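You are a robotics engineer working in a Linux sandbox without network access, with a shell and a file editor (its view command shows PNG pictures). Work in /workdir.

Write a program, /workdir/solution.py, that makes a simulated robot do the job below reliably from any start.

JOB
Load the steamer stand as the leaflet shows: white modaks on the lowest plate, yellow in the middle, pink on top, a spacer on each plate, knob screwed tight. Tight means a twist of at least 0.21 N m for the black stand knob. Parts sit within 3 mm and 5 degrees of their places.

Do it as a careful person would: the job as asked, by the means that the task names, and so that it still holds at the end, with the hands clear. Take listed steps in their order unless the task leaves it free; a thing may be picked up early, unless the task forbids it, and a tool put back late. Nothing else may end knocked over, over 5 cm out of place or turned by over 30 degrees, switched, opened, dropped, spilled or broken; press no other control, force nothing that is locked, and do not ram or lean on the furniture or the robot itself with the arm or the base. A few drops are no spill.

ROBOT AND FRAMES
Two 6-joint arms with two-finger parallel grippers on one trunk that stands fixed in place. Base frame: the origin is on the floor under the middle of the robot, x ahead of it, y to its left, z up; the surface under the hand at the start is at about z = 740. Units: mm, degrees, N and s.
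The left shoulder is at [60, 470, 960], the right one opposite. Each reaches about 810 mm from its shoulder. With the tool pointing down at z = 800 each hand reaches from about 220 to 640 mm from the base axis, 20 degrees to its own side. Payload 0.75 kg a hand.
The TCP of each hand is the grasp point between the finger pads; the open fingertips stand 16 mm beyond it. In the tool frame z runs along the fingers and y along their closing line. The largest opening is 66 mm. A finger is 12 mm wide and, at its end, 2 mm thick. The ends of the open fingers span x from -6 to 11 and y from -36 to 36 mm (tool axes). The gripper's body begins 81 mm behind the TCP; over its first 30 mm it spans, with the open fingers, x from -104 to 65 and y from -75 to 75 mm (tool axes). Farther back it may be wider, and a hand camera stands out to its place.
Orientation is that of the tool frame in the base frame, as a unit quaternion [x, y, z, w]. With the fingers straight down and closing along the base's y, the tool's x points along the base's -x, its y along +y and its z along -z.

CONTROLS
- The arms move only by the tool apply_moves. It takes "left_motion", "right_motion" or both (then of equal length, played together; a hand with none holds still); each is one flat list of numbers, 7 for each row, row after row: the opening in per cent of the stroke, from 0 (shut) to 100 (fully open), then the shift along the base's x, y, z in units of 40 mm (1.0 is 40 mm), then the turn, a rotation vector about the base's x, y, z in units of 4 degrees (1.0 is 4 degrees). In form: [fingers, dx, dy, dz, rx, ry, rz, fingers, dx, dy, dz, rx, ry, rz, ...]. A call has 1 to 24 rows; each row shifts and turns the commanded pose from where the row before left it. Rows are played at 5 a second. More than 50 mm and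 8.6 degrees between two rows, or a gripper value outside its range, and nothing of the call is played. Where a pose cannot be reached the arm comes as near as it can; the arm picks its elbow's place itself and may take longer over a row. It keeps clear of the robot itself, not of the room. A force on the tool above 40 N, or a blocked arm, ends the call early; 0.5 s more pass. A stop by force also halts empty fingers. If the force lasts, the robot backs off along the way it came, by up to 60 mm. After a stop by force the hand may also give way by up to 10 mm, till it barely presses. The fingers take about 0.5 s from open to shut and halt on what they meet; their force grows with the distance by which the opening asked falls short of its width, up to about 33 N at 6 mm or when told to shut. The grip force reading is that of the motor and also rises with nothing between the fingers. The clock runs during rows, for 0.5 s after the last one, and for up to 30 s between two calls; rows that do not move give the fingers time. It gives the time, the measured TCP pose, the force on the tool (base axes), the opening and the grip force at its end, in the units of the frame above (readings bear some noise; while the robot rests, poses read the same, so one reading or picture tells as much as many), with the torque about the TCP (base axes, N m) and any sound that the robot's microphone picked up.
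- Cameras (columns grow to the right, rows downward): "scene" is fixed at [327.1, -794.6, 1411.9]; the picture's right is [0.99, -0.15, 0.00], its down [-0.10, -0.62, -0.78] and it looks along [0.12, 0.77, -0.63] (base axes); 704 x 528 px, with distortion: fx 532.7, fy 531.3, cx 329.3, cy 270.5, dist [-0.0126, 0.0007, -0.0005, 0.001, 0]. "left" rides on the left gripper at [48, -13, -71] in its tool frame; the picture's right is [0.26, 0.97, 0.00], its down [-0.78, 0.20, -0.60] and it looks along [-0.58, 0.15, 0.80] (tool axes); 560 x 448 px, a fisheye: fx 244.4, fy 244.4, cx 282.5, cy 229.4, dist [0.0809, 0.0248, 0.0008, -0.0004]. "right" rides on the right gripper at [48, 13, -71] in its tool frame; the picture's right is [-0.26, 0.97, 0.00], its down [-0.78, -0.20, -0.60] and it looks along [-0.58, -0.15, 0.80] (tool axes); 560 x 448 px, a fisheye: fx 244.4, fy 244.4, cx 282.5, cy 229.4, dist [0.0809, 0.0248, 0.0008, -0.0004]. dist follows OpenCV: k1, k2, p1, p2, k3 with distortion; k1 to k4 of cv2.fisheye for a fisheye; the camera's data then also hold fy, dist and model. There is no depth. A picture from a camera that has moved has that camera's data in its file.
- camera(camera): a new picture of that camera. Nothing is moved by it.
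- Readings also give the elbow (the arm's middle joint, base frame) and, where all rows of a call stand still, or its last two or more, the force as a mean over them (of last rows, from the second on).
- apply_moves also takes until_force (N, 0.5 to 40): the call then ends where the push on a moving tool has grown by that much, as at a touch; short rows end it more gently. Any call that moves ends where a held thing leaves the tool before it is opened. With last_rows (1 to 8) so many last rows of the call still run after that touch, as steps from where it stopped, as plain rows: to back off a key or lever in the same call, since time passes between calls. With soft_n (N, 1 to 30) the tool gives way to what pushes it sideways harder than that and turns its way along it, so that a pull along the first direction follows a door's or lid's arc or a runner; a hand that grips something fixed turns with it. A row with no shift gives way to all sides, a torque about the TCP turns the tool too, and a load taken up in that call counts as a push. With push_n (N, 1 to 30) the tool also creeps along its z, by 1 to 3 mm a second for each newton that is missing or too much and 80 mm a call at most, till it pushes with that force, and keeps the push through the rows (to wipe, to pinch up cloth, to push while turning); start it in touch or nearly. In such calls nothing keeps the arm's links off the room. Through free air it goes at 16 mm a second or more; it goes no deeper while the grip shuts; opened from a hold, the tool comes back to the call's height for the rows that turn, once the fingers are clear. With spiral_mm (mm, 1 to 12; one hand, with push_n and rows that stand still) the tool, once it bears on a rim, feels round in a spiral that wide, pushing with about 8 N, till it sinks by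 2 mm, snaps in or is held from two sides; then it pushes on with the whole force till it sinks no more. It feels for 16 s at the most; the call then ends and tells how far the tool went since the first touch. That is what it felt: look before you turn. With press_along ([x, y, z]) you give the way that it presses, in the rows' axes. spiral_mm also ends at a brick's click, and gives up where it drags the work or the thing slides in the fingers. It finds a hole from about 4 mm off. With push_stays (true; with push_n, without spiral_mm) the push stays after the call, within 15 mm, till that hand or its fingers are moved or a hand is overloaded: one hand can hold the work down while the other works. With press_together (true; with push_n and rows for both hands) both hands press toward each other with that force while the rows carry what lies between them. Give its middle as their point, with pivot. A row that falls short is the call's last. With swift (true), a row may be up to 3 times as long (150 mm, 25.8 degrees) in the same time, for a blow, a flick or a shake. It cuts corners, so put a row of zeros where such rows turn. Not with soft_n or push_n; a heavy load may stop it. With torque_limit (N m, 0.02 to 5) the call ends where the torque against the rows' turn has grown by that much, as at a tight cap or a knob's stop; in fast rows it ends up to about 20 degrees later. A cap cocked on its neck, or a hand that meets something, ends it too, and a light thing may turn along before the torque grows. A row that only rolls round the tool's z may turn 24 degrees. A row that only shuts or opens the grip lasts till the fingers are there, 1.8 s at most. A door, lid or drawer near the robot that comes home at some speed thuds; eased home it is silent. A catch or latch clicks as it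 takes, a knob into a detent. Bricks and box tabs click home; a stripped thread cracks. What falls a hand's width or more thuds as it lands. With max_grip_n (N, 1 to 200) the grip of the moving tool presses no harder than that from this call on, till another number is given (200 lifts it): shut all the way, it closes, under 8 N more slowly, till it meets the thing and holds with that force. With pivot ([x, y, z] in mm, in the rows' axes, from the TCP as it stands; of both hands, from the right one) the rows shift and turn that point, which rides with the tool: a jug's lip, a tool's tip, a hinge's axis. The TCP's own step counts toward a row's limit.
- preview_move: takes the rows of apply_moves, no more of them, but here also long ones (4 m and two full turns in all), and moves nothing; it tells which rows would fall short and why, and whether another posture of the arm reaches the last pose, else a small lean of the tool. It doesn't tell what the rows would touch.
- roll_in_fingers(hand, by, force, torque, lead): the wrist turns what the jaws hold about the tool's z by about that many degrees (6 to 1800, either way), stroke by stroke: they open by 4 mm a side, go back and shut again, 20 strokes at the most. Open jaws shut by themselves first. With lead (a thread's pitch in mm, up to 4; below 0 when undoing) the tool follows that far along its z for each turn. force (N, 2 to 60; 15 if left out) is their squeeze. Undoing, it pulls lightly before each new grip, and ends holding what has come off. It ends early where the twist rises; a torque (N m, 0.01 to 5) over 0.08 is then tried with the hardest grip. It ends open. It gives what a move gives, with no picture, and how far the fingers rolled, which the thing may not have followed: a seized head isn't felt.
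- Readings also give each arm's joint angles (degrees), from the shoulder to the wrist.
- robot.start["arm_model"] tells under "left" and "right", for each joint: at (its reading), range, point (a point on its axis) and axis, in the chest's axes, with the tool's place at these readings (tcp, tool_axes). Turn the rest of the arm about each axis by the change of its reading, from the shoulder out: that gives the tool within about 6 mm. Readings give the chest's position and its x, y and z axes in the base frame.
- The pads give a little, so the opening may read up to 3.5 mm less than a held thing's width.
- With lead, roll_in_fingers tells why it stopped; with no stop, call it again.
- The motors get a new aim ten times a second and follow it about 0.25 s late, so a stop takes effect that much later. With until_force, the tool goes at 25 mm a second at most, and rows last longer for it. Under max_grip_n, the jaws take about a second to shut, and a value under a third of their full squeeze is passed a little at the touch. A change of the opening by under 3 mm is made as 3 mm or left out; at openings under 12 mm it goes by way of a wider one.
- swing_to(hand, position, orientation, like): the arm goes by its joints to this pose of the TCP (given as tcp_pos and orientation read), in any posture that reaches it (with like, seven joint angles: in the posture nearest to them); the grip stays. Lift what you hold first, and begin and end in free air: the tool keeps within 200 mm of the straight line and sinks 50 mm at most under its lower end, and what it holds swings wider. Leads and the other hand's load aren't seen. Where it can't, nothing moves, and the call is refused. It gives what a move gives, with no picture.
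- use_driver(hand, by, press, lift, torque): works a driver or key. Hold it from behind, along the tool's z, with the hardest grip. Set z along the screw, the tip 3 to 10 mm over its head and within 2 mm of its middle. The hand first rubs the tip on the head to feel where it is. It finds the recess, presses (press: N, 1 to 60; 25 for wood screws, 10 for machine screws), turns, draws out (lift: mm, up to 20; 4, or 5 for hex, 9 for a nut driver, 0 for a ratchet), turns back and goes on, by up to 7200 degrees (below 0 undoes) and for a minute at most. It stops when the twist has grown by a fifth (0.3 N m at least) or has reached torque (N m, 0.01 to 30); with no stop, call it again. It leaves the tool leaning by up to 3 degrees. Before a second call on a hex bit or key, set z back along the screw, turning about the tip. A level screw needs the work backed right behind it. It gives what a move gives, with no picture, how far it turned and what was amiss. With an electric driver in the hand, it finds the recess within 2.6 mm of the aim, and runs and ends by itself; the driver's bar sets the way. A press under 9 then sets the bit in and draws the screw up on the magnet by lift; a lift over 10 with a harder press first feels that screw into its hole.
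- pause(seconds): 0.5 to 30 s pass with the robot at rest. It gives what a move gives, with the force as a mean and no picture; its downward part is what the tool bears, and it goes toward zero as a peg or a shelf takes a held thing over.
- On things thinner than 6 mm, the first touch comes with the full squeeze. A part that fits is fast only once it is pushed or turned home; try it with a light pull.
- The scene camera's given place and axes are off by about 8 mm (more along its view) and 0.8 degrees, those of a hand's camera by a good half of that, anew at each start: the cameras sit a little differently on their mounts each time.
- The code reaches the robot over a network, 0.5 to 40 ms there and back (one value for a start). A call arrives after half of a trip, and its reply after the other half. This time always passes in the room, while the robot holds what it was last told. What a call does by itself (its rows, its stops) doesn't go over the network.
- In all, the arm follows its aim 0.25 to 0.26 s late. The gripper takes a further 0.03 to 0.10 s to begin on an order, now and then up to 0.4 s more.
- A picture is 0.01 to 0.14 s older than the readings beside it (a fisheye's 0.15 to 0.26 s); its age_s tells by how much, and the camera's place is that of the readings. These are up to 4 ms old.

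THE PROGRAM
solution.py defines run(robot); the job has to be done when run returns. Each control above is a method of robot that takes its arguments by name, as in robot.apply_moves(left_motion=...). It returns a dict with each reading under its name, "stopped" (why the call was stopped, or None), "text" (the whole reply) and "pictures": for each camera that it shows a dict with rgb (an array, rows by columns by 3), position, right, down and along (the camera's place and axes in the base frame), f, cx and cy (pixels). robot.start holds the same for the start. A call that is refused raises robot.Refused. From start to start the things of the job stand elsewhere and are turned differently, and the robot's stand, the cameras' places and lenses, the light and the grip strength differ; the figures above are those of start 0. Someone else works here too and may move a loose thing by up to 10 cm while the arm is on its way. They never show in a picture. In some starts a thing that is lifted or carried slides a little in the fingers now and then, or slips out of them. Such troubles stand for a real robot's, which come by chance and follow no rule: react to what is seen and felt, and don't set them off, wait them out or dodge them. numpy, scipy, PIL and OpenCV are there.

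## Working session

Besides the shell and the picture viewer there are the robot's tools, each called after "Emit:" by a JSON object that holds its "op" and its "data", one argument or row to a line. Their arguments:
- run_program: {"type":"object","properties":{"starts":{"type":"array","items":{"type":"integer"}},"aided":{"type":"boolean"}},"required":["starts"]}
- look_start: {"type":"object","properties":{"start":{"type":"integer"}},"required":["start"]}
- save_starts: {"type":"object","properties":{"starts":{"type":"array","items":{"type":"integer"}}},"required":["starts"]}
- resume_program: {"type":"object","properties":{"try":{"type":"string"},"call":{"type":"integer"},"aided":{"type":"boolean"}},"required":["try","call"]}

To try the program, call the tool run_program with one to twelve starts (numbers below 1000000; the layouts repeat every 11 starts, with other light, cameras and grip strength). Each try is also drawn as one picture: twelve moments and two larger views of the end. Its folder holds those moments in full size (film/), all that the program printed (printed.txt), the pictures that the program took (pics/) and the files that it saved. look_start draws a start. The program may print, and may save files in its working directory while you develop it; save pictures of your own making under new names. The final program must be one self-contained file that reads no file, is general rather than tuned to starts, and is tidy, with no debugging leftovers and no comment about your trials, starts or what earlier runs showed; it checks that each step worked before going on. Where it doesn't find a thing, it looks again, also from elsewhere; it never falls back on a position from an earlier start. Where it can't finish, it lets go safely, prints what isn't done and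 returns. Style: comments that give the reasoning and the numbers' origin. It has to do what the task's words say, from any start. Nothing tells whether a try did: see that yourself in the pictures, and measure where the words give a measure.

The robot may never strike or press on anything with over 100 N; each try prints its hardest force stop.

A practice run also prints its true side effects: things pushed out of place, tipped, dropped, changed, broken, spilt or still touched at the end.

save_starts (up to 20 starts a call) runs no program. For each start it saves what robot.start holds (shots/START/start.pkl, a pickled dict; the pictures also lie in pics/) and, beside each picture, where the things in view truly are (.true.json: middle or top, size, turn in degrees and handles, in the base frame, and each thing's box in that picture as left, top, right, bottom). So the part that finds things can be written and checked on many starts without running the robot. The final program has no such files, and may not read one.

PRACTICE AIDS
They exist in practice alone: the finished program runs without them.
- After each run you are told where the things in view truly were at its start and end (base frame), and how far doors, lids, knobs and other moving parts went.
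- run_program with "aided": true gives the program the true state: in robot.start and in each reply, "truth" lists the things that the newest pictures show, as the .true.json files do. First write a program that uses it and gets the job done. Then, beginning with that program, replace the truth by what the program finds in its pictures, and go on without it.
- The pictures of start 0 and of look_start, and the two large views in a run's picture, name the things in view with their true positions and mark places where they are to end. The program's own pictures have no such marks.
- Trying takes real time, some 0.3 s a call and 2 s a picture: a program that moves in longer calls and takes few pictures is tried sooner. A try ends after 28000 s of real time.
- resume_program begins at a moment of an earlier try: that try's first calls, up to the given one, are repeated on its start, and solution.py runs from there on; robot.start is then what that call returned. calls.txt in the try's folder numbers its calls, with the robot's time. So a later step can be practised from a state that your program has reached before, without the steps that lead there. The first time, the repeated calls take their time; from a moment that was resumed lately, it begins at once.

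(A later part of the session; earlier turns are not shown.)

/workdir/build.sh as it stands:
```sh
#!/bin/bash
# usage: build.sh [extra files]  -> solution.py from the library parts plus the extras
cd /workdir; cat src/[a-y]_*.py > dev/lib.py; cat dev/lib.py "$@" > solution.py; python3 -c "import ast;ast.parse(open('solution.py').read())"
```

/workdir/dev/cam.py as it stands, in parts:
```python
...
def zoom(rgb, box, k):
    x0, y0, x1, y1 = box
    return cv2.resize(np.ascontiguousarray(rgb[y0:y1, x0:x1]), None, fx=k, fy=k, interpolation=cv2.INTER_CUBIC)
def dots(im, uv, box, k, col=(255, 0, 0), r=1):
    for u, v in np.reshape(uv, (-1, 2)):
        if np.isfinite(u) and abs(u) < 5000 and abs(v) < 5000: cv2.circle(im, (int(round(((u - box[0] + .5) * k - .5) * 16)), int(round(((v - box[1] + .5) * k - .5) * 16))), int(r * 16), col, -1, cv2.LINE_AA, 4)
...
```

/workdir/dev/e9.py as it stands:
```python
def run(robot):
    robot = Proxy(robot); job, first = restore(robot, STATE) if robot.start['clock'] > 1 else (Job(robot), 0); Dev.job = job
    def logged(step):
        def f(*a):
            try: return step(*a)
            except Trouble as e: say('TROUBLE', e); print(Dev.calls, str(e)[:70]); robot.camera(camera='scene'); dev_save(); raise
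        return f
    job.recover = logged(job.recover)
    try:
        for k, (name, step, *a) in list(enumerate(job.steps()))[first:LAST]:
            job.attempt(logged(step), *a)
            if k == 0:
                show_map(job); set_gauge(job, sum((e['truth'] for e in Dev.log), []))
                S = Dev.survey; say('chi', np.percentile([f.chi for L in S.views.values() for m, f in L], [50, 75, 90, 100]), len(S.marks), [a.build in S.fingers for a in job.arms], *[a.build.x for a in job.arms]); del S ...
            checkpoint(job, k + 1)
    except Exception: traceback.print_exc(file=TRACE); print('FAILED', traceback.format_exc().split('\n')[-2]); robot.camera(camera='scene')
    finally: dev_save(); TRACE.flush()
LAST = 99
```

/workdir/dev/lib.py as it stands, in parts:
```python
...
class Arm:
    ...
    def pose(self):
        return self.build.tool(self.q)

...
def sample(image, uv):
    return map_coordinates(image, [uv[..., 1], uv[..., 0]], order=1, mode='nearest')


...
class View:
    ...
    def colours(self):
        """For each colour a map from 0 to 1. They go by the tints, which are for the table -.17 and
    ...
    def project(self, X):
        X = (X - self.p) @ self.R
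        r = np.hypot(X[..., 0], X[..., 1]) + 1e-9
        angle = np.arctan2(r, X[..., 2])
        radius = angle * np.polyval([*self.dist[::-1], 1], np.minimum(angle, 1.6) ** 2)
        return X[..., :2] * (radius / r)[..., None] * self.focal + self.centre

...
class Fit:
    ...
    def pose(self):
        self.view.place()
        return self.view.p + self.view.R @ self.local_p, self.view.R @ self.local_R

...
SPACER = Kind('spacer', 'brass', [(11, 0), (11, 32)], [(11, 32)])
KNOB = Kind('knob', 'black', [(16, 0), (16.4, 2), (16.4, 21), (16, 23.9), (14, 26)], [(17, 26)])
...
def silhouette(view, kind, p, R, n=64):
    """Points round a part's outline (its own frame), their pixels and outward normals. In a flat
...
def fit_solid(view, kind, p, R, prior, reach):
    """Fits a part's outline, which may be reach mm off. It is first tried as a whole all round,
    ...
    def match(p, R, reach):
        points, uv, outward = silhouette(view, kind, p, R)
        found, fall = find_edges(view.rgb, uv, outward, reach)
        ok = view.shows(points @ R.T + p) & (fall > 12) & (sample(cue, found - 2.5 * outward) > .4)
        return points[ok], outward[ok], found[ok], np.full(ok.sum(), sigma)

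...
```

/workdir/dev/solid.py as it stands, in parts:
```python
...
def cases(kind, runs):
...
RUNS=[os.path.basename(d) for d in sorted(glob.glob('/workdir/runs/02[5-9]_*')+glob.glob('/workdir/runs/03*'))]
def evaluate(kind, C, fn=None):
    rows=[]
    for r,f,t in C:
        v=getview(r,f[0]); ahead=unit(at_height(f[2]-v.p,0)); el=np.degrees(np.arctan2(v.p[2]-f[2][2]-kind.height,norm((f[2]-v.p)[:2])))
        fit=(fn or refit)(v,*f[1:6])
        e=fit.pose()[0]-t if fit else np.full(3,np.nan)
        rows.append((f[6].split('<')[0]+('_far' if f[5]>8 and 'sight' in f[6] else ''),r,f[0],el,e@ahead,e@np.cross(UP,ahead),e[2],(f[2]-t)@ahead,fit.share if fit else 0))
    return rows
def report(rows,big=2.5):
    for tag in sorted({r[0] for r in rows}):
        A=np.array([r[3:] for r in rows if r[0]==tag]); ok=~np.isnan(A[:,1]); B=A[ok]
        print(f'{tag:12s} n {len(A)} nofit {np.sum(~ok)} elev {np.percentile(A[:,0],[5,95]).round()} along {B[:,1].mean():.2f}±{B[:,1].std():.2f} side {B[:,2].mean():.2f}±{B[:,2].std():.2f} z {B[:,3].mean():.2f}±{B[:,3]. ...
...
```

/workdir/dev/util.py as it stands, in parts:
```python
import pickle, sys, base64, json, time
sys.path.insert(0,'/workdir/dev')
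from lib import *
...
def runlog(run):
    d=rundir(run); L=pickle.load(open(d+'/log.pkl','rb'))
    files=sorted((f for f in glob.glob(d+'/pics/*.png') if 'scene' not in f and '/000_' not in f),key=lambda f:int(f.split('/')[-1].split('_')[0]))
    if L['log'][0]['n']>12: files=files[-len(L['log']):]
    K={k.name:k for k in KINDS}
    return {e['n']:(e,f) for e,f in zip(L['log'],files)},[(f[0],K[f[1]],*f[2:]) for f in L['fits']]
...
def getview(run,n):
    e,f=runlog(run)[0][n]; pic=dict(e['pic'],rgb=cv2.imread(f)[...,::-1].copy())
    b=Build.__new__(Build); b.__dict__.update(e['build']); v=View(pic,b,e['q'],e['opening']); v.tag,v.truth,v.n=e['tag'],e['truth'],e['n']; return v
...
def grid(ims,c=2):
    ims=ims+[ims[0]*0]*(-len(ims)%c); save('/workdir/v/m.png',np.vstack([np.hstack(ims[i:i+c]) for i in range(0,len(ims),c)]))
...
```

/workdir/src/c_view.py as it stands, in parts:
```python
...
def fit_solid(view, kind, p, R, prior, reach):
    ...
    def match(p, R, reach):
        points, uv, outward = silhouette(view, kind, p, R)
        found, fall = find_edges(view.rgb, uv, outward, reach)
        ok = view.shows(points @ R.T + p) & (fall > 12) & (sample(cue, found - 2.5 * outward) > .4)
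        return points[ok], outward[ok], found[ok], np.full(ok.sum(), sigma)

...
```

View /workdir/v/m.png

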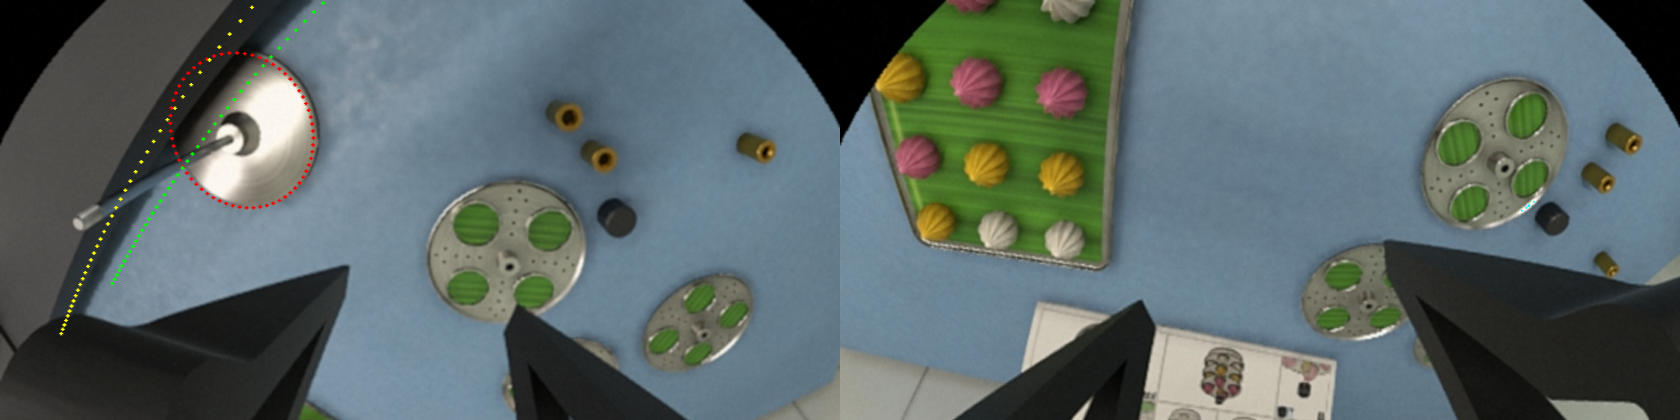

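```bash
cd /workdir; cat > /tmp/a.py <<'EOF'
import sys; sys.path.insert(0,'/workdir/dev')
from util import *
run='030_start33'; L,F=runlog(run); ims=[]
for f in F:
    if f[0] in (124,199,276,279) and f[1] is SPACER:
        v=getview(run,f[0]); fit=fit_solid(v,*f[1:6]); p,R=fit.pose() if fit else f[2:4]
        print(f[0],p-f[2],fit and (fit.seen,fit.share,fit.fill))
        c=v.project(p+SPACER.middle); box=(int(c[0])-60,int(c[1])-50,int(c[0])+60,int(c[1])+50)
        im=zoom(v.rgb.clip(0,255).astype(np.uint8),box,4)
        dots(im,v.project(silhouette(v,SPACER,p,R)[0]@R.T+p),box,4,(255,0,0),1.2); ims.append(im)
        cue=zoom(np.repeat(v.colours['brass'][...,None]*255,3,2).astype(np.uint8),box,4); ims.append(cue)
ims=[cv2.resize(i,(360,300)) for i in ims]
grid(ims,4)
EOF
python3 /tmp/a.py
```

```text
124 [0. 0. 0.] None
199 [-1.42 -2.31 -0.46] (np.float64(1.0), np.float64(0.171875), np.float64(0.9716108506545426))
276 [ 0.73 -0.25 -0.65] (np.float64(1.0), np.float64(0.359375), np.float64(0.9778710477985443))
279 [-0.11 -0.74 -0.  ] (np.float64(1.0), np.float64(0.78125), np.float64(0.9999772291630505))
```

View /workdir/v/m.png

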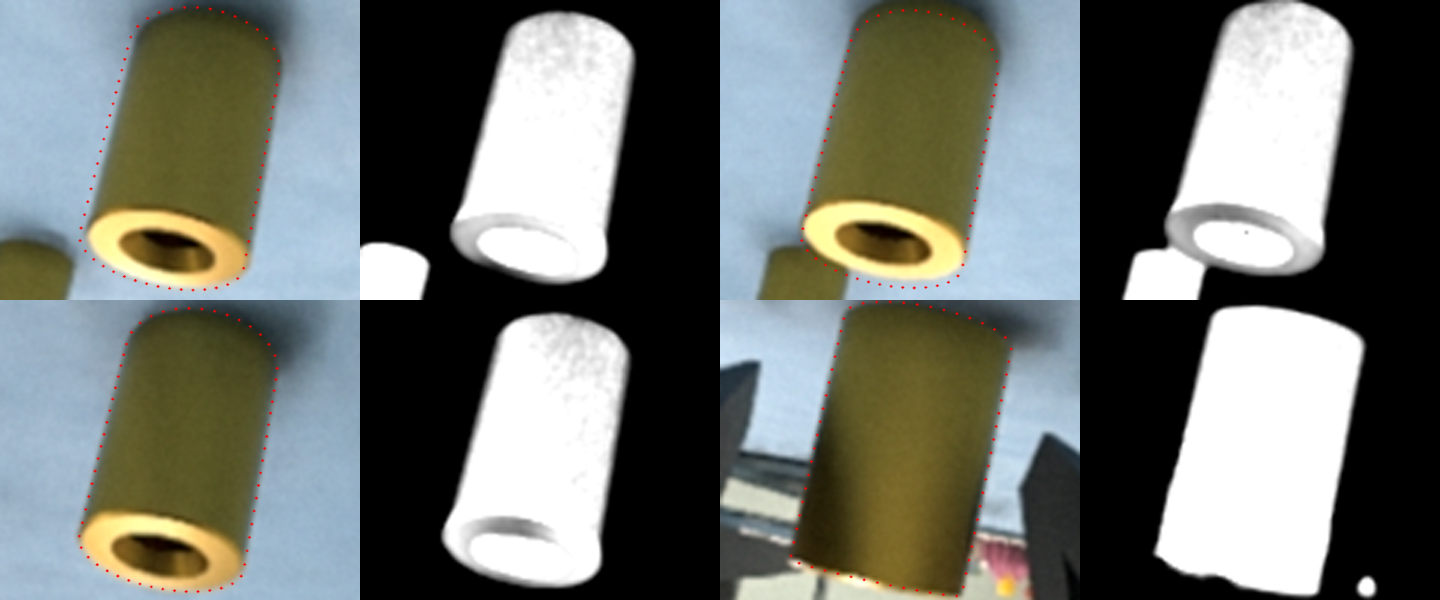

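```bash
cd /workdir; cat > /tmp/a.py <<'EOF'
import sys,inspect; sys.path.insert(0,'/workdir/dev')
from solid import *
import lib
src=inspect.getsource(lib.fit_solid)
def variant(a,b):
    assert a in src; exec(src.replace(a,b),lib.__dict__)
A="sample(cue, found - 2.5 * outward) > .4"
for kind in (SPACER,KNOB):
  C=cases(kind,RUNS)
  for b in (A,"sample(cue, found - (2.5 + scale) * outward) > .4","sample(cue, found - (2 + 2 * scale) * outward) > .4"):
    variant(A,b); print(kind.name,b); rows=evaluate(kind,C); report(rows); print('   share pct',np.percentile([r[-1] for r in rows],[1,5,25,50]))
    if kind is SPACER:
      L,F=runlog('030_start33')
      for f in F:
        if f[0] in (124,149,174,199,224,250,276) and f[1] is SPACER:
            fit=lib.fit_solid(getview('030_start33',f[0]),*f[1:6]); print('   ',f[0],fit and (fit.pose()[0],round(fit.share,2)),end='')
      print()
EOF
python3 /tmp/a.py
```

```text
spacer sample(cue, found - 2.5 * outward) > .4
check_hold   n 248 nofit 5 elev [-3.  7.] along 0.68±1.50 side 0.36±0.91 z -0.25±0.80 prior 0.61±1.63 share 0.73 big 21
see_seated   n 67 nofit 0 elev [19. 30.] along 0.25±0.95 side 0.15±0.86 z -0.20±0.48 prior -0.91±0.90 share 0.71 big 0
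sight        n 81 nofit 0 elev [-4.  6.] along 0.76±1.42 side 0.26±1.02 z -0.41±0.52 prior 0.08±1.59 share 0.79 big 10
sight_far    n 69 nofit 0 elev [25. 33.] along 0.26±1.00 side 0.21±1.03 z -0.65±0.36 prior 0.11±1.01 share 0.61 big 2
   share pct [0.17 0.41 0.67 0.75]
    124 None    149 None    174 None    199 (array([363.36, 283.12, 739.54]), np.float64(0.17))    224 None    250 None    276 (array([364.89, 285.05, 739.35]), np.float64(0.36))
spacer sample(cue, found - (2.5 + scale) * outward) > .4
check_hold   n 248 nofit 5 elev [-3.  7.] along 0.69±1.51 side 0.36±0.91 z -0.25±0.79 prior 0.61±1.63 share 0.74 big 21
see_seated   n 67 nofit 0 elev [19. 30.] along 0.15±0.99 side 0.14±0.86 z -0.15±0.48 prior -0.91±0.90 share 0.72 big 1
sight        n 81 nofit 0 elev [-4.  6.] along 0.81±1.44 side 0.26±1.03 z -0.43±0.55 prior 0.08±1.59 share 0.80 big 10
sight_far    n 69 nofit 0 elev [25. 33.] along 0.29±1.14 side 0.21±1.03 z -0.68±0.44 prior 0.11±1.01 share 0.83 big 4
   share pct [0.18 0.51 0.72 0.78]
    124 (array([363.75, 283.67, 740.67]), np.float64(0.62))    149 (array([363.9 , 284.33, 740.51]), np.float64(0.52))    174 (array([364.24, 283.59, 740.67]), np.float64(0.53))    199 (array([363.84, 283.89, 740.39]), np.float64(0.47))    224 (array([363.67, 283.55, 740.77]), np.float64(0.39))    250 (array([363.59, 283.12, 740.8 ]), np.float64(0.53))    276 (array([364.87, 284.87, 739.18]), np.float64(0.88))
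spacer sample(cue, found - (2 + 2 * scale) * outward) > .4
check_hold   n 248 nofit 4 elev [-3.  7.] along 0.71±1.53 side 0.36±0.91 z -0.26±0.80 prior 0.63±1.66 share 0.74 big 22
see_seated   n 67 nofit 0 elev [19. 30.] along 0.13±1.01 side 0.14±0.86 z -0.13±0.49 prior -0.91±0.90 share 0.73 big 1
sight        n 81 nofit 0 elev [-4.  6.] along 0.81±1.44 side 0.26±1.03 z -0.43±0.55 prior 0.08±1.59 share 0.81 big 10
sight_far    n 69 nofit 0 elev [25. 33.] along 0.32±1.11 side 0.21±1.03 z -0.69±0.40 prior 0.11±1.01 share 0.83 big 3
   share pct [0.27 0.53 0.72 0.77]
    124 (array([363.41, 282.94, 739.98]), np.float64(0.56))    149 (array([363.9 , 284.33, 740.51]), np.float64(0.52))    174 (array([364.24, 283.59, 740.67]), np.float64(0.53))    199 (array([363.86, 283.91, 740.42]), np.float64(0.5))    224 (array([363.47, 283.32, 740.76]), np.float64(0.36))    250 (array([363.59, 283.12, 740.8 ]), np.float64(0.53))    276 (array([364.87, 284.87, 739.18]), np.float64(0.88))
knob sample(cue, found - 2.5 * outward) > .4
check_hold   n 10 nofit 0 elev [1. 4.] along -1.58±1.69 side 0.65±0.96 z 0.72±0.58 prior -1.87±1.74 share 0.60 big 4
knob_height  n 18 nofit 0 elev [63. 66.] along 0.03±1.02 side 0.63±1.09 z 0.53±0.60 prior 0.02±1.02 share 0.69 big 1
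see_seated   n 4 nofit 0 elev [22. 23.] along -0.09±1.04 side 1.07±0.22 z 0.15±0.33 prior -1.37±1.17 share 0.72 big 0
sight        n 11 nofit 0 elev [-0.  4.] along -0.57±1.17 side 0.54±0.66 z 0.44±0.74 prior -1.48±1.24 share 0.67 big 1
sight_far    n 6 nofit 0 elev [28. 31.] along 0.83±0.78 side 0.34±0.69 z -0.40±0.19 prior 1.07±0.67 share 0.84 big 0
   share pct [0.42 0.46 0.61 0.69]
knob sample(cue, found - (2.5 + scale) * outward) > .4
check_hold   n 10 nofit 0 elev [1. 4.] along -1.58±1.70 side 0.63±0.94 z 0.74±0.58 prior -1.87±1.74 share 0.59 big 4
knob_height  n 18 nofit 0 elev [63. 66.] along 0.03±1.02 side 0.63±1.09 z 0.53±0.60 prior 0.02±1.02 share 0.69 big 1
see_seated   n 4 nofit 0 elev [22. 23.] along -0.20±0.93 side 1.01±0.22 z 0.22±0.27 prior -1.37±1.17 share 0.74 big 0
sight        n 11 nofit 0 elev [-0.  4.] along -0.56±1.18 side 0.54±0.63 z 0.42±0.75 prior -1.48±1.24 share 0.67 big 1
sight_far    n 6 nofit 0 elev [28. 31.] along 0.84±0.78 side 0.34±0.69 z -0.40±0.19 prior 1.07±0.67 share 0.84 big 0
   share pct [0.4  0.46 0.61 0.7 ]
knob sample(cue, found - (2 + 2 * scale) * outward) > .4
check_hold   n 10 nofit 0 elev [1. 4.] along -1.57±1.69 side 0.63±0.94 z 0.77±0.57 prior -1.87±1.74 share 0.60 big 4
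knob_height  n 18 nofit 0 elev [63. 66.] along 0.03±1.02 side 0.63±1.09 z 0.53±0.60 prior 0.02±1.02 share 0.69 big 1
see_seated   n 4 nofit 0 elev [22. 23.] along -0.34±0.97 side 1.01±0.23 z 0.28±0.30 prior -1.37±1.17 share 0.73 big 0
sight        n 11 nofit 0 elev [-0.  4.] along -0.55±1.18 side 0.54±0.62 z 0.42±0.76 prior -1.48±1.24 share 0.66 big 1
sight_far    n 6 nofit 0 elev [28. 31.] along 0.84±0.78 side 0.34±0.69 z -0.40±0.19 prior 1.07±0.67 share 0.84 big 0
   share pct [0.41 0.46 0.61 0.69]
```

```bash
cd /workdir; sed -i 's/(sample(cue, found - 2.5 \* outward) > .4)/(sample(cue, found - (2.5 + scale) * outward) > .4)/' src/c_view.py; grep -n "2.5 + scale" src/c_view.py; awk -F'[][ ]' '$2>=55 && $2<=125' runs/030_start38/trace.txt | cut -c1-170 | head -50; for s in 33 34 35 36 37 38; do echo == $s; grep -E "roll" runs/030_start$s/trace.txt | tail -16 | awk '{printf "%s/%s ", $(NF-2), $(NF-1)} END {print ""}'; grep "roll -150" runs/030_start$s/trace.txt | awk '{printf "%s/%s ", $(NF-2), $(NF-1)} END {print ""}';  grep "shut" runs/030_start$s/trace.txt | tail -1; grep -E "> knob_height" runs/030_start$s/trace.txt | awk '{printf "%.1f ", $NF} END {print ""}'; grep "!!" runs/030_start$s/trace.txt | cut -c1-200 | sort | head -5; done
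```

```text
326:        ok = view.shows(points @ R.T + p) & (fall > 12) & (sample(cue, found - (2.5 + scale) * outward) > .4)
[56 135s] map plate 3 [737. 229.] [770. 469.] [513. 247.]
[56 135s] map stand 1 [454.  35.]
[56 135s] map spacer 3 [527. 530.] [373. 383.] [534. 378.]
[56 135s] map knob 1 [454. 408.]
[56 135s] map white modak 4 [ 698. -276.] [ 707. -204.] [ 494. -177.] [ 478. -320.]
[56 135s] map yellow modak 4 [ 691. -347.] [ 550. -330.] [ 639. -194.] [ 631. -266.]
[56 135s] map pink modak 4 [ 567. -186.] [ 486. -248.] [ 558. -257.] [ 623. -340.]
[56 135s] chi [0.3 0.9 1.3 1.5] 3 [True, True] [ 0.2 -0.4  0.2 -0.1  0.7  1.7  2.6  0.3 -1.   0.1  0.2 -0.5 -3.9 -7.  -0.4 -0.8 -0. ] [ 0.5  0.1 -0.4 -0.5 -1.5  0.2 -2.6 
[56 135s] CHECKPOINT 1 MB 317 cpu 17
[56 135s] thread plate 
[56 135s] bring_stand
[59 148s]    sight<bring_stand stand [453.1  36.9 741. ] lean 0.3 d [-0.7  1.5  1.  -0.1  0.3  1.8] seen 0.92 share 0.88 fill 0.99 
[62 158s]    shut 7.7 33.2 q [-33.  53.  72. -63.  58. 110.]
[71 180s] locate_rod h-90 t52
[73 186s]    rod None
[75 188s]    rod None
[77 191s]    rod None
[79 194s]    rod 7.59 at 17
[81 196s]    rod None
[81 196s] TROUBLE the rod is not where it was
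[82 196s] recover
[86 207s] search left
[96 226s] thread plate 
[96 226s] bring_stand
[99 232s]    sight<bring_stand stand [352.4  48.8 740.3] lean 0.4 d [ 0.2  0.3  0.3 -0.3  0.3  1.4] seen 1.00 share 0.86 fill 0.99 
[102 242s]    shut 7.4 33.1 q [-38.  42.  94. -68.  55. 123.]
[110 261s] locate_rod h-90 t52
[112 266s]    rod -1.00 at -10
[114 269s]    rod -0.87 at 9
[116 272s]    rod -1.36 at 27
[116 272s]  -> locate_rod [316.6 -22.4 740. ]
[116 272s] take left plate [513.1 247.1 740. ] h16 t52
[120 280s]    sight<take plate [512.1 246.1 740. ] lean 0.2 d [-1.  -1.  -0.  -0.2 -0.  -0. ] holes 17 
[123 286s]    settle True 2 [-0.1  0.4  0.   0.1  0.1  0.7]
[124 286s]    sight<take plate [512.2 246.1 739.9] lean 0.2 d [ 0.  -0.  -0.   0.  -0.  -0.1] holes 14 
[125 289s]    shut 21.1 33.1 q [ -42.   42.  107.   95.   41. -142.]
== 33
0.13/0.13 0.16/0.16 -0.12/-0.12 0.14/0.14 0.18/0.19 0.28/0.29 0.3/0.30 0.36/0.36 0.25/0.25 0.13/0.14 0.33/0.33 0.4/0.41 0.44/0.44 0.56/0.56 0.56/0.56 0.4/0.39 
-0.1/-0.10 -0.1/-0.10 -0.1/-0.10 -0.13/-0.13 -0.12/-0.12 -0.12/-0.12 -0.14/-0.14 -0.12/-0.12 
[944 1856s]    shut 31.0 21.3 q [  61.   35.   60.   -1.   88. -147.]
6.8 -0.8 
[425 878s]   !! apply_moves ['stopped in row 8 (left hand): the held thing left the tool; the commanded pose is now the measured one']
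== 34
-0.06/-0.06 0.12/0.12 0.2/0.20 0.15/0.15 0.14/0.14 0.24/0.24 0.27/0.27 0.23/0.23 0.29/0.30 0.29/0.30 0.37/0.38 0.4/0.40 0.38/0.38 0.47/0.48 0.47/0.48 -0.03/-0.02 
-0.09/-0.09 -0.1/-0.10 -0.06/-0.06 -0.07/-0.07 -0.05/-0.05 -0.08/-0.08 -0.09/-0.09 -0.06/-0.06 
[726 1470s]    shut 30.4 32.8 q [  61.   35.   60.   -1.   84. -150.]
6.2 -1.0 
== 35
0.16/0.16 0.1/0.10 0.11/0.11 0.07/0.07 0.09/0.09 0.12/0.12 0.13/0.13 -0.08/-0.08 0.11/0.11 0.13/0.12 0.19/0.19 0.4/0.40 0.42/0.42 0.53/0.53 0.56/0.56 0.38/0.38 
-0.08/-0.08 -0.07/-0.07 -0.07/-0.07 -0.1/-0.10 -0.1/-0.10 -0.06/-0.06 -0.07/-0.07 -0.08/-0.08 
[775 1565s]    shut 29.6 33.0 q [  61.   33.   62.   -1.   83. -148.]
7.5 0.2 
== 36
0.12/0.14 0.17/0.18 -0.13/-0.12 -0.11/-0.12 0.12/0.13 0.2/0.21 0.27/0.27 0.27/0.29 0.33/0.34 0.36/0.37 0.4/0.41 0.33/0.33 0.43/0.43 0.47/0.48 0.51/0.52 -0.17/-0.16 
-0.14/-0.13 -0.09/-0.10 -0.14/-0.14 -0.12/-0.13 -0.09/-0.09 -0.11/-0.11 -0.1/-0.10 -0.11/-0.12 
[823 1669s]    shut 30.7 32.8 q [  58.   34.   60.    4.   91. -150.]
7.1 -0.5 
== 37
-0.15/-0.15 -0.09/-0.09 0.11/0.13 0.19/0.19 0.25/0.27 0.25/0.26 0.26/0.26 0.31/0.31 0.35/0.35 0.35/0.35 0.38/0.38 0.4/0.40 0.45/0.45 0.48/0.48 0.47/0.49 -0.35/-0.36 
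-0.13/-0.13 -0.09/-0.09 -0.09/-0.09 -0.15/-0.15 -0.08/-0.08 -0.12/-0.12 -0.12/-0.12 -0.09/-0.09 
[767 1567s]    shut 30.3 32.8 q [  61.   33.   64.   -2.   82. -151.]
7.4 -0.0 
== 38
0.12/0.13 0.12/0.13 0.14/0.14 0.1/0.09 0.09/0.08 -0.08/-0.08 0.1/0.10 0.15/0.15 0.21/0.21 0.29/0.29 0.34/0.34 0.34/0.34 0.44/0.44 0.49/0.49 0.49/0.49 0.19/0.19 
-0.08/-0.08 -0.08/-0.08 -0.12/-0.12 -0.09/-0.09 -0.09/-0.09 -0.07/-0.08 -0.09/-0.09 -0.08/-0.08 
[742 1485s]    shut 30.7 32.9 q [  59.   34.   61.    1.   87. -148.]
7.8 0.0 
```

```bash
cd /workdir; for d in runs/02[2-9]_* runs/03*; do [ -f $d/trace.txt ] && awk -v d=$d '/\] take /{t=$4" "$5" "$6; n++} /TROUBLE/{ $2=""; print substr(d,6), "take#" n, t, "|", substr($0,1,95)}' $d/trace.txt | uniq -f6 -c | head -6; done | cut -c1-170
```

```text
      1 025_start1 take#3 left spacer [467.4 | [144  TROUBLE the spacer is not where it was
      1 025_start1 take#7 right white modak | [258  TROUBLE no white modak is within reach
      1 025_start2 take#8 left plate [762.7 | [266  TROUBLE the plate is not in the fingers as it should be
      1 025_start3 take#8 left plate [626. | [270  TROUBLE the plate sticks on the rod
      1 025_start3 take#14 right yellow modak | [456  TROUBLE no plate is within reach
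      1 025_start3 take#14 right yellow modak | [475  TROUBLE no plate is within reach
      1 025_start3 take#14 right yellow modak | [494  TROUBLE no plate is within reach
      1 025_start3 take#14 right yellow modak | [513  TROUBLE no plate is within reach
      1 025_start3 take#14 right yellow modak | [532  TROUBLE no plate is within reach
      1 025_start4 take#4 right white modak | [165  TROUBLE the plate is not where it was
      1 025_start4 take#5 right white modak | [201  TROUBLE the plate is not where it was
      1 025_start5 take#  | [71  TROUBLE the rod is not where it was
      1 025_start5 take#4 right white modak | [197  TROUBLE no white modak is within reach
      1 025_start5 take#4 right white modak | [211  TROUBLE no white modak is within reach
      1 025_start5 take#4 right white modak | [230  TROUBLE no white modak is within reach
      1 025_start5 take#4 right white modak | [249  TROUBLE no white modak is within reach
      1 025_start5 take#4 right white modak | [268  TROUBLE no white modak is within reach
      1 025_start6 take#8 right white modak | [263  TROUBLE no white modak is within reach
      1 025_start6 take#8 right white modak | [277  TROUBLE no white modak is within reach
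      1 025_start7 take#1 left plate [425.9 | [86  TROUBLE the left arm was stopped: stopped in row 7 (left hand): the held thing left the to
      1 025_start7 take#14 left plate [741.4 | [432  TROUBLE the plate is not where it was
      1 025_start7 take#15 left plate [778.2 | [463  TROUBLE the left arm was stopped: stopped in row 7 (left hand): the held thing left the t
      1 025_start7 take#18 right pink modak | [564  TROUBLE the pink modak is not in the fingers as it should be
      1 025_start7 take#19 right pink modak | [597  TROUBLE the pink modak is not in the fingers as it should be
      1 025_start7 take#20 right pink modak | [629  TROUBLE the pink modak is not in the fingers as it should be
      1 025_start8 take#  | [40  TROUBLE no stand is in sight
      1 026_start1 take#7 right white modak | [252  TROUBLE the rod is not where it was
      1 026_start1 take#19 right pink modak | [587  TROUBLE the rod is not where it was
      1 026_start1 take#19 right pink modak | [610  TROUBLE the rod is not where it was
      1 026_start1 take#20 left knob [512.2 | [742  TROUBLE the fingers did not shut on the knob
      1 026_start10 take#13 left plate [678.6 | [380  TROUBLE the left arm was stopped: stopped in row 11 (left hand): the held thing left the 
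      1 026_start5 take#  | [69  TROUBLE the stand is not in its place
      1 026_start5 take#19 left knob [456.3 | [681  TROUBLE the fingers did not shut on the knob
      1 026_start8 take#19 right pink modak | [562  TROUBLE the rod is not where it was
      1 026_start8 take#19 right pink modak | [585  TROUBLE the rod is not where it was
      1 026_start8 take#19 right pink modak | [608  TROUBLE the rod is not where it was
      1 026_start8 take#19 right pink modak | [631  TROUBLE the rod is not where it was
      1 026_start8 take#19 right pink modak | [654  TROUBLE the rod is not where it was
      1 026_start8 take#20 left knob [442.6 | [771  TROUBLE the fingers did not shut on the knob
      1 027_start11 take#23 left knob [522.9 | [697  TROUBLE the hand does not get to the knob
      1 027_start13 take#4 right white modak | [162  TROUBLE the white modak is not where it was
      1 027_start13 take#11 right yellow modak | [351  TROUBLE the plate is not where it was
      1 027_start13 take#15 right yellow modak | [460  TROUBLE no plate is within reach
      1 027_start13 take#16 left plate [692.6 | [512  TROUBLE the plate is not in the fingers as it should be
      1 027_start15 take#4 right white modak | [164  TROUBLE the white modak is not where it was
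      1 027_start17 take#10 left spacer [381.6 | [327  TROUBLE the left arm was stopped: stopped in row 7 (left hand): the held thing left the t
      1 027_start17 take#15 right yellow modak | [467  TROUBLE no plate is within reach
      1 027_start17 take#15 right yellow modak | [486  TROUBLE no plate is within reach
      1 027_start17 take#15 right yellow modak | [505  TROUBLE no plate is within reach
      1 027_start17 take#15 right yellow modak | [524  TROUBLE no plate is within reach
      1 027_start17 take#15 right yellow modak | [543  TROUBLE no plate is within reach
      1 027_start18 take#  | [81  TROUBLE the rod is not where it was
      1 027_start18 take#1 left plate [426.7 | [130  TROUBLE the left arm was stopped: stopped in row 7 (left hand): the held thing left the t
      1 027_start18 take#20 left knob [384. | [659  TROUBLE the knob does not sit on the rod
      1 027_start18 take#20 left knob [384. | [694  TROUBLE no knob is in sight
      1 027_start18 take#20 left knob [384. | [729  TROUBLE no knob is in sight
      1 027_start18 take#20 left knob [384. | [764  TROUBLE no knob is in sight
      1 028_start18 take#  | [59  TROUBLE the stand is not where it was
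      9 028_start18 take#  | [76  TROUBLE the right arm cannot reach [593. 29. 802.]
      1 028_start22 take#12 right yellow modak | [367  TROUBLE the yellow modak is not where it was
      1 028_start24 take#8 right white modak | [291  TROUBLE the left arm cannot reach [346. -44. 975.]
      1 028_start24 take#8 right white modak | [310  TROUBLE the left arm cannot reach [346. -44. 975.]
      1 028_start24 take#8 right white modak | [329  TROUBLE the left arm cannot reach [346. -44. 975.]
      1 028_start24 take#8 right white modak | [348  TROUBLE the left arm cannot reach [346. -44. 975.]
      1 028_start24 take#8 right white modak | [367  TROUBLE the left arm cannot reach [346. -44. 975.]
      1 028_start27 take#8 left spacer [373. | [383  TROUBLE the spacer does not go on the rod
      1 028_start27 take#14 left plate [712.1 | [566  TROUBLE the plate is not where it was
      1 028_start27 take#21 left knob [454.6 | [797  TROUBLE the hand does not get to the knob
      1 028_start28 take#1 left plate [396.3 | [96  TROUBLE the rod is not where it was
      1 028_start28 take#1 left plate [396.3 | [125  TROUBLE no stand is in sight
      1 028_start28 take#1 left plate [396.3 | [160  TROUBLE no stand is in sight
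      1 028_start28 take#1 left plate [396.3 | [195  TROUBLE no stand is in sight
      1 028_start28 take#1 left plate [396.3 | [230  TROUBLE no stand is in sight
      1 028_start28 take#1 left plate [396.3 | [265  TROUBLE no stand is in sight
      1 029_start18 take#1 left plate [424.7 | [102  TROUBLE the plate is not in the fingers as it should be
      1 029_start23 take#3 left spacer [466.4 | [138  TROUBLE the spacer is not where it was
      1 029_start26 take#2 left plate [420.3 | [111  TROUBLE the left arm was stopped: stopped in row 6 (left hand): the held thing left the t
      1 029_start27 take#1 left plate [513. | [83  TROUBLE the left arm was stopped: stopped in row 7 (left hand): the held thing left the to
      1 029_start28 take#21 left knob [495.5 | [851  TROUBLE the knob has left the fingers
      1 029_start28 take#21 left knob [495.5 | [886  TROUBLE the knob has left the fingers
      1 029_start28 take#21 left knob [495.5 | [921  TROUBLE the knob has left the fingers
      1 029_start28 take#21 left knob [495.5 | [954  TROUBLE the knob has left the fingers
      1 029_start28 take#21 left knob [495.5 | [992  TROUBLE the knob has left the fingers
      1 030_start33 take#2 left spacer [364.3 | [124  TROUBLE the spacer is not where it was
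      1 030_start33 take#3 left spacer [364.6 | [149  TROUBLE the spacer is not where it was
      1 030_start33 take#4 left spacer [364.3 | [174  TROUBLE the spacer is not where it was
      1 030_start33 take#5 left spacer [364.8 | [199  TROUBLE the spacer is not where it was
      1 030_start33 take#6 left spacer [364.4 | [224  TROUBLE the spacer is not where it was
      1 030_start33 take#7 left spacer [364.7 | [250  TROUBLE the spacer is not where it was
      1 030_start35 take#5 right white modak | [202  TROUBLE the white modak is not where it was
      1 030_start36 take#7 right white modak | [229  TROUBLE the white modak is not where it was
      1 030_start37 take#10 right yellow modak | [321  TROUBLE the yellow modak is not where it was
      1 030_start38 take#  | [81  TROUBLE the rod is not where it was
```

```bash
cd /workdir; ./build.sh dev/z_dev.py dev/e9.py
```

```text
(no output)
```

Emit:
{"op": "run_program", "data": {
  "starts": [39,40,41,42,43,44]
}}

```text
start 39: the program ran to its end; ended at 911 s after 438 calls; force stops 0; side effects: none; picture: runs/031_start39/film.png
truly, at the start (base frame, mm): steamer stand foot middle [646.0, -109.0, 840.0], turned 93.0 degrees; steamer plate middle [388.0, 36.0, 750.0], turned 47.0 degrees; brass spacer middle [370.0, 220.0, 756.0], turned -30.0 degrees; white modak middle [488.0, -421.0, 764.0], turned -12.0 degrees; white modak middle [478.0, -277.0, 764.0], turned -86.0 degrees; white modak middle [694.0, -263.0, 764.0], turned -113.0 degrees; white modak middle [698.0, -334.0, 764.0], turned -76.0 degrees; steamer plate middle [680.0, 85.0, 750.0], turned -70.0 degrees; brass spacer middle [417.0, 232.0, 756.0], turned -122.0 degrees; yellow modak middle [703.0, -406.0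, 764.0], turned -39.0 degrees; yellow modak middle [627.0, -339.0, 764.0], turned 173.0 degrees; yellow modak middle [560.0, -416.0, 764.0], turned 99.0 degrees; yellow modak middle [622.0, -267.0, 764.0], turned 136.0 degrees; steamer plate middle [696.0, 284.0, 750.0], turned -54.0 degrees; pink modak middle [550.0, -272.0, 764.0], turned 25.0 degrees; pink modak middle [555.0, -344.0, 764.0], turned 62.0 degrees
truly, at the end (base frame, mm): steamer stand foot middle [310.0, -12.0, 840.0], turned 123.0 degrees; steamer plate middle [310.0, -12.0, 780.0], turned -28.0 degrees; brass spacer middle [310.0, -12.0, 806.0], turned -171.0 degrees; white modak middle [488.0, -421.0, 764.0], turned -12.0 degrees; white modak middle [295.0, 36.0, 794.0], turned -54.0 degrees; white modak middle [359.0, 3.0, 794.0], turned 37.0 degrees; white modak middle [694.0, -337.0, 764.0], turned -78.0 degrees; steamer plate middle [680.0, 85.0, 750.0], turned -70.0 degrees; brass spacer middle [417.0, 232.0, 756.0], turned -122.0 degrees; yellow modak middle [703.0, -406.0, 764.0], turned -39.0 degrees; yellow modak middle [627.0, -339.0, 764.0], turned 173.0 degrees; yellow modak middle [560.0, -416.0, 764.0], turned 99.0 degrees; yellow modak middle [622.0, -267.0, 764.0], turned 136.0 degrees; steamer plate middle [696.0, 284.0, 750.0], turned -54.0 degrees; brass spacer middle [486.0, 381.0, 756.0], turned -152.0 degrees; pink modak middle [550.0, -272.0, 764.0], turned 25.0 degrees
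210 the white modak is not where it was
234 the white modak is not where it was
255 the white modak is not where it was
277 the white modak is not where it was
302 the white modak is not in the fingers as it should be
332 the white modak is not in the fingers as it should be
362 the white modak is not where it was
383 the white modak is not where it was
408 the white modak is not in the fingers as it should be
436 the white modak is not where it was
FAILED <run_path>.Trouble: the white modak is not where it was

start 40: the program ran to its end; ended at 1667 s after 842 calls; force stops 0; side effects: none; picture: runs/031_start40/film.png
truly, at the start (base frame, mm): steamer stand foot middle [530.0, 35.0, 840.0], turned -88.0 degrees; steamer plate middle [422.0, 212.0, 750.0], turned -93.0 degrees; brass spacer middle [340.0, 478.0, 756.0], turned 19.0 degrees; white modak middle [344.0, -287.0, 764.0], turned -23.0 degrees; white modak middle [362.0, -144.0, 764.0], turned -97.0 degrees; white modak middle [576.0, -172.0, 764.0], turned -124.0 degrees; white modak middle [567.0, -243.0, 764.0], turned -87.0 degrees; steamer plate middle [686.0, 221.0, 750.0], turned -87.0 degrees; brass spacer middle [606.0, 418.0, 756.0], turned -158.0 degrees; yellow modak middle [558.0, -314.0, 764.0], turned -50.0 degrees; yellow modak middle [496.0, -234.0, 764.0], turned 162.0 degrees; yellow modak middle [415.0, -296.0, 764.0], turned 88.0 degrees; yellow modak middle [505.0, -162.0, 764.0], turned 125.0 degrees; steamer plate middle [741.0, 465.0, 750.0], turned 13.0 degrees; brass spacer middle [486.0, 395.0, 756.0], turned -65.0 degrees; pink modak middle [434.0, -153.0, 764.0], turned 14.0 degrees
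truly, at the end (base frame, mm): steamer stand foot middle [302.0, -23.0, 840.0], turned -113.0 degrees; steamer plate middle [303.0, -23.0, 780.0], turned 150.0 degrees; brass spacer middle [302.0, -23.0, 910.0], turned -103.0 degrees; white modak middle [255.0, -36.0, 794.0], turned 35.0 degrees; white modak middle [315.0, -71.0, 794.0], turned -101.0 degrees; steamer plate middle [302.0, -22.0, 832.0], turned 148.0 degrees; yellow modak middle [351.0, -12.0, 846.0], turned 89.0 degrees; yellow modak middle [314.0, -72.0, 846.0], turned 129.0 degrees; yellow modak middle [254.0, -33.0, 846.0], turned 94.0 degrees; steamer plate middle [303.0, -22.0, 884.0], turned -31.0 degrees; pink modak middle [349.0, -11.0, 897.0], turned 123.0 degrees; pink modak middle [254.0, -35.0, 897.0], turned 38.0 degrees; pink modak middle [314.0, -70.0, 897.0], turned -84.0 degrees; pink modak middle [290.0, 26.0, 897.0], turned 171.0 degrees; black stand knob middle [302.0, -23.0, 939.0], turned 32.0 degrees; steel tray with a banana leaf middle [460.0, -229.0, 744.0], turned -97.0 degrees
291 the spacer is not in the fingers as it should be
502 the spacer is not in the fingers as it should be
511 the spacer is not where it was
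584 the pink modak is not where it was

start 41: the program ran to its end; ended at 1586 s after 796 calls; force stops 0; side effects: none; picture: runs/031_start41/film.png
truly, at the start (base frame, mm): steamer stand foot middle [621.0, -119.0, 840.0], turned 1.0 degrees; steamer plate middle [392.0, -23.0, 750.0], turned -89.0 degrees; brass spacer middle [447.0, 168.0, 756.0], turned 138.0 degrees; white modak middle [457.0, -507.0, 764.0], turned -4.0 degrees; white modak middle [426.0, -366.0, 764.0], turned -78.0 degrees; white modak middle [637.0, -320.0, 764.0], turned -105.0 degrees; white modak middle [652.0, -390.0, 764.0], turned -68.0 degrees; steamer plate middle [647.0, 86.0, 750.0], turned -58.0 degrees; brass spacer middle [519.0, 255.0, 756.0], turned 109.0 degrees; yellow modak middle [668.0, -460.0, 764.0], turned -31.0 degrees; yellow modak middle [582.0, -406.0, 764.0], turned -179.0 degrees; yellow modak middle [527.0, -491.0, 764.0], turned 107.0 degrees; yellow modak middle [566.0, -335.0, 764.0], turned 144.0 degrees; steamer plate middle [653.0, 331.0, 750.0], turned -93.0 degrees; brass spacer middle [370.0, 227.0, 756.0], turned -160.0 degrees; pink modak middle [496.0, -351.0, 764.0], turned 33.0 degrees
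truly, at the end (base frame, mm): steamer stand foot middle [318.0, -14.0, 840.0], turned 26.0 degrees; steamer plate middle [317.0, -14.0, 832.0], turned -122.0 degrees; white modak middle [269.0, -27.0, 794.0], turned 41.0 degrees; white modak middle [331.0, -63.0, 794.0], turned 39.0 degrees; steamer plate middle [318.0, -14.0, 884.0], turned -121.0 degrees; brass spacer middle [318.0, -14.0, 910.0], turned 84.0 degrees; yellow modak middle [268.0, -25.0, 846.0], turned 21.0 degrees; yellow modak middle [366.0, -2.0, 846.0], turned -154.0 degrees; yellow modak middle [328.0, -61.0, 846.0], turned -161.0 degrees; steamer plate middle [318.0, -15.0, 780.0], turned 151.0 degrees; pink modak middle [365.0, -3.0, 897.0], turned -147.0 degrees; pink modak middle [329.0, -63.0, 897.0], turned 166.0 degrees; pink modak middle [269.0, -26.0, 897.0], turned -57.0 degrees; pink modak middle [307.0, 35.0, 897.0], turned -131.0 degrees; black stand knob middle [318.0, -14.0, 939.0], turned -152.0 degrees; steel tray with a banana leaf middle [547.0, -413.0, 744.0], turned -78.0 degrees

start 42: the program ran to its end; ended at 1777 s after 894 calls; force stops 0; side effects: none; picture: runs/031_start42/film.png
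truly, at the start (base frame, mm): steamer stand foot middle [620.0, -84.0, 840.0], turned -124.0 degrees; steamer plate middle [462.0, 125.0, 750.0], turned -81.0 degrees; brass spacer middle [448.0, 333.0, 756.0], turned 11.0 degrees; white modak middle [455.0, -406.0, 764.0], turned -12.0 degrees; white modak middle [446.0, -262.0, 764.0], turned -86.0 degrees; white modak middle [661.0, -248.0, 764.0], turned -113.0 degrees; white modak middle [666.0, -319.0, 764.0], turned -76.0 degrees; steamer plate middle [680.0, 135.0, 750.0], turned -70.0 degrees; brass spacer middle [497.0, 328.0, 756.0], turned -142.0 degrees; yellow modak middle [671.0, -391.0, 764.0], turned -39.0 degrees; yellow modak middle [594.0, -324.0, 764.0], turned 173.0 degrees; yellow modak middle [527.0, -401.0, 764.0], turned 99.0 degrees; yellow modak middle [590.0, -252.0, 764.0], turned 136.0 degrees; steamer plate middle [717.0, 355.0, 750.0], turned -49.0 degrees; brass spacer middle [390.0, 396.0, 756.0], turned -150.0 degrees; pink modak middle [518.0, -257.0, 764.0], turned 25.0 degrees
truly, at the end (base frame, mm): steamer stand foot middle [309.0, -19.0, 840.0], turned -100.0 degrees; steamer plate middle [309.0, -18.0, 780.0], turned 151.0 degrees; white modak middle [296.0, 32.0, 794.0], turned 65.0 degrees; white modak middle [261.0, -32.0, 794.0], turned 44.0 degrees; white modak middle [324.0, -66.0, 794.0], turned -6.0 degrees; steamer plate middle [309.0, -18.0, 832.0], turned -128.0 degrees; brass spacer middle [309.0, -19.0, 910.0], turned -172.0 degrees; yellow modak middle [358.0, -12.0, 846.0], turned 94.0 degrees; yellow modak middle [301.0, 29.0, 846.0], turned -159.0 degrees; yellow modak middle [260.0, -25.0, 846.0], turned -76.0 degrees; yellow modak middle [314.0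, -68.0, 846.0], turned 172.0 degrees; steamer plate middle [309.0, -18.0, 884.0], turned -122.0 degrees; pink modak middle [358.0, -7.0, 897.0], turned -168.0 degrees; pink modak middle [298.0, 32.0, 897.0], turned -65.0 degrees; pink modak middle [320.0, -67.0, 897.0], turned -126.0 degrees; pink modak middle [260.0, -29.0, 897.0], turned -44.0 degrees
93 the plate is not where it was
126 the plate is not in the fingers as it should be
160 the plate is not where it was
188 the plate is not where it was
219 the plate is not where it was

start 43: the program ran to its end; ended at 1502 s after 762 calls; force stops 0; side effects: none; picture: runs/031_start43/film.png
truly, at the start (base frame, mm): steamer stand foot middle [391.0, -32.0, 840.0], turned 78.0 degrees; steamer plate middle [457.0, 196.0, 750.0], turned -83.0 degrees; brass spacer middle [506.0, 377.0, 756.0], turned -31.0 degrees; white modak middle [465.0, -369.0, 764.0], turned -14.0 degrees; white modak middle [462.0, -225.0, 764.0], turned -88.0 degrees; white modak middle [677.0, -220.0, 764.0], turned -115.0 degrees; white modak middle [679.0, -292.0, 764.0], turned -78.0 degrees; steamer plate middle [687.0, 168.0, 750.0], turned -81.0 degrees; brass spacer middle [481.0, 427.0, 756.0], turned -110.0 degrees; yellow modak middle [681.0, -363.0, 764.0], turned -41.0 degrees; yellow modak middle [607.0, -293.0, 764.0], turned 171.0 degrees; yellow modak middle [537.0, -367.0, 764.0], turned 97.0 degrees; yellow modak middle [605.0, -221.0, 764.0], turned 134.0 degrees; steamer plate middle [682.0, 405.0, 750.0], turned -36.0 degrees; brass spacer middle [310.0, 202.0, 756.0], turned -57.0 degrees; pink modak middle [533.0, -223.0, 764.0], turned 23.0 degrees
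truly, at the end (base frame, mm): steamer stand foot middle [317.0, -21.0, 840.0], turned 70.0 degrees; steamer plate middle [316.0, -21.0, 780.0], turned 149.0 degrees; brass spacer middle [316.0, -21.0, 910.0], turned -2.0 degrees; white modak middle [269.0, -32.0, 794.0], turned 151.0 degrees; white modak middle [330.0, -69.0, 794.0], turned -14.0 degrees; steamer plate middle [317.0, -22.0, 832.0], turned -125.0 degrees; yellow modak middle [367.0, -13.0, 846.0], turned 96.0 degrees; yellow modak middle [325.0, -71.0, 846.0], turned -160.0 degrees; yellow modak middle [268.0, -29.0, 846.0], turned -102.0 degrees; steamer plate middle [316.0, -21.0, 884.0], turned -32.0 degrees; pink modak middle [365.0, -10.0, 897.0], turned 112.0 degrees; pink modak middle [304.0, 28.0, 897.0], turned -71.0 degrees; pink modak middle [328.0, -70.0, 897.0], turned -178.0 degrees; pink modak middle [267.0, -32.0, 897.0], turned -52.0 degrees; black stand knob middle [317.0, -21.0, 939.0], turned 57.0 degrees; steel tray with a banana leaf middle [571.0, -294.0, 744.0], turned -88.0 degrees
141 the white modak is not where it was

start 44: the program ran to its end; ended at 1523 s after 766 calls; force stops 0; side effects: none; picture: runs/031_start44/film.png
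truly, at the start (base frame, mm): steamer stand foot middle [551.0, -63.0, 840.0], turned -96.0 degrees; steamer plate middle [435.0, 147.0, 750.0], turned -78.0 degrees; brass spacer middle [369.0, 281.0, 756.0], turned -13.0 degrees; white modak middle [387.0, -437.0, 764.0], turned 1.0 degrees; white modak middle [345.0, -300.0, 764.0], turned -73.0 degrees; white modak middle [551.0, -236.0, 764.0], turned -100.0 degrees; white modak middle [573.0, -305.0, 764.0], turned -63.0 degrees; steamer plate middle [692.0, 129.0, 750.0], turned -85.0 degrees; brass spacer middle [506.0, 394.0, 756.0], turned 106.0 degrees; yellow modak middle [594.0, -374.0, 764.0], turned -26.0 degrees; yellow modak middle [504.0, -326.0, 764.0], turned -174.0 degrees; yellow modak middle [456.0, -416.0, 764.0], turned 112.0 degrees; yellow modak middle [483.0, -257.0, 764.0], turned 149.0 degrees; steamer plate middle [681.0, 376.0, 750.0], turned 145.0 degrees; brass spacer middle [302.0, 220.0, 756.0], turned 136.0 degrees; pink modak middle [414.0, -278.0, 764.0], turned 38.0 degrees
truly, at the end (base frame, mm): steamer stand foot middle [317.0, -24.0, 840.0], turned -78.0 degrees; steamer plate middle [317.0, -23.0, 780.0], turned 149.0 degrees; white modak middle [330.0, -71.0, 794.0], turned -88.0 degrees; white modak middle [269.0, -35.0, 794.0], turned 50.0 degrees; steamer plate middle [317.0, -23.0, 884.0], turned -35.0 degrees; brass spacer middle [317.0, -24.0, 910.0], turned 143.0 degrees; yellow modak middle [329.0, -74.0, 846.0], turned 66.0 degrees; yellow modak middle [367.0, -12.0, 846.0], turned -150.0 degrees; yellow modak middle [270.0, -37.0, 846.0], turned -80.0 degrees; steamer plate middle [317.0, -24.0, 832.0], turned 60.0 degrees; pink modak middle [309.0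, 26.0, 897.0], turned -76.0 degrees; pink modak middle [268.0, -33.0, 897.0], turned 80.0 degrees; pink modak middle [368.0, -14.0, 897.0], turned 43.0 degrees; pink modak middle [326.0, -73.0, 897.0], turned 47.0 degrees; black stand knob middle [317.0, -24.0, 939.0], turned -77.0 degrees; steel tray with a banana leaf middle [469.0, -337.0, 744.0], turned -73.0 degrees
```

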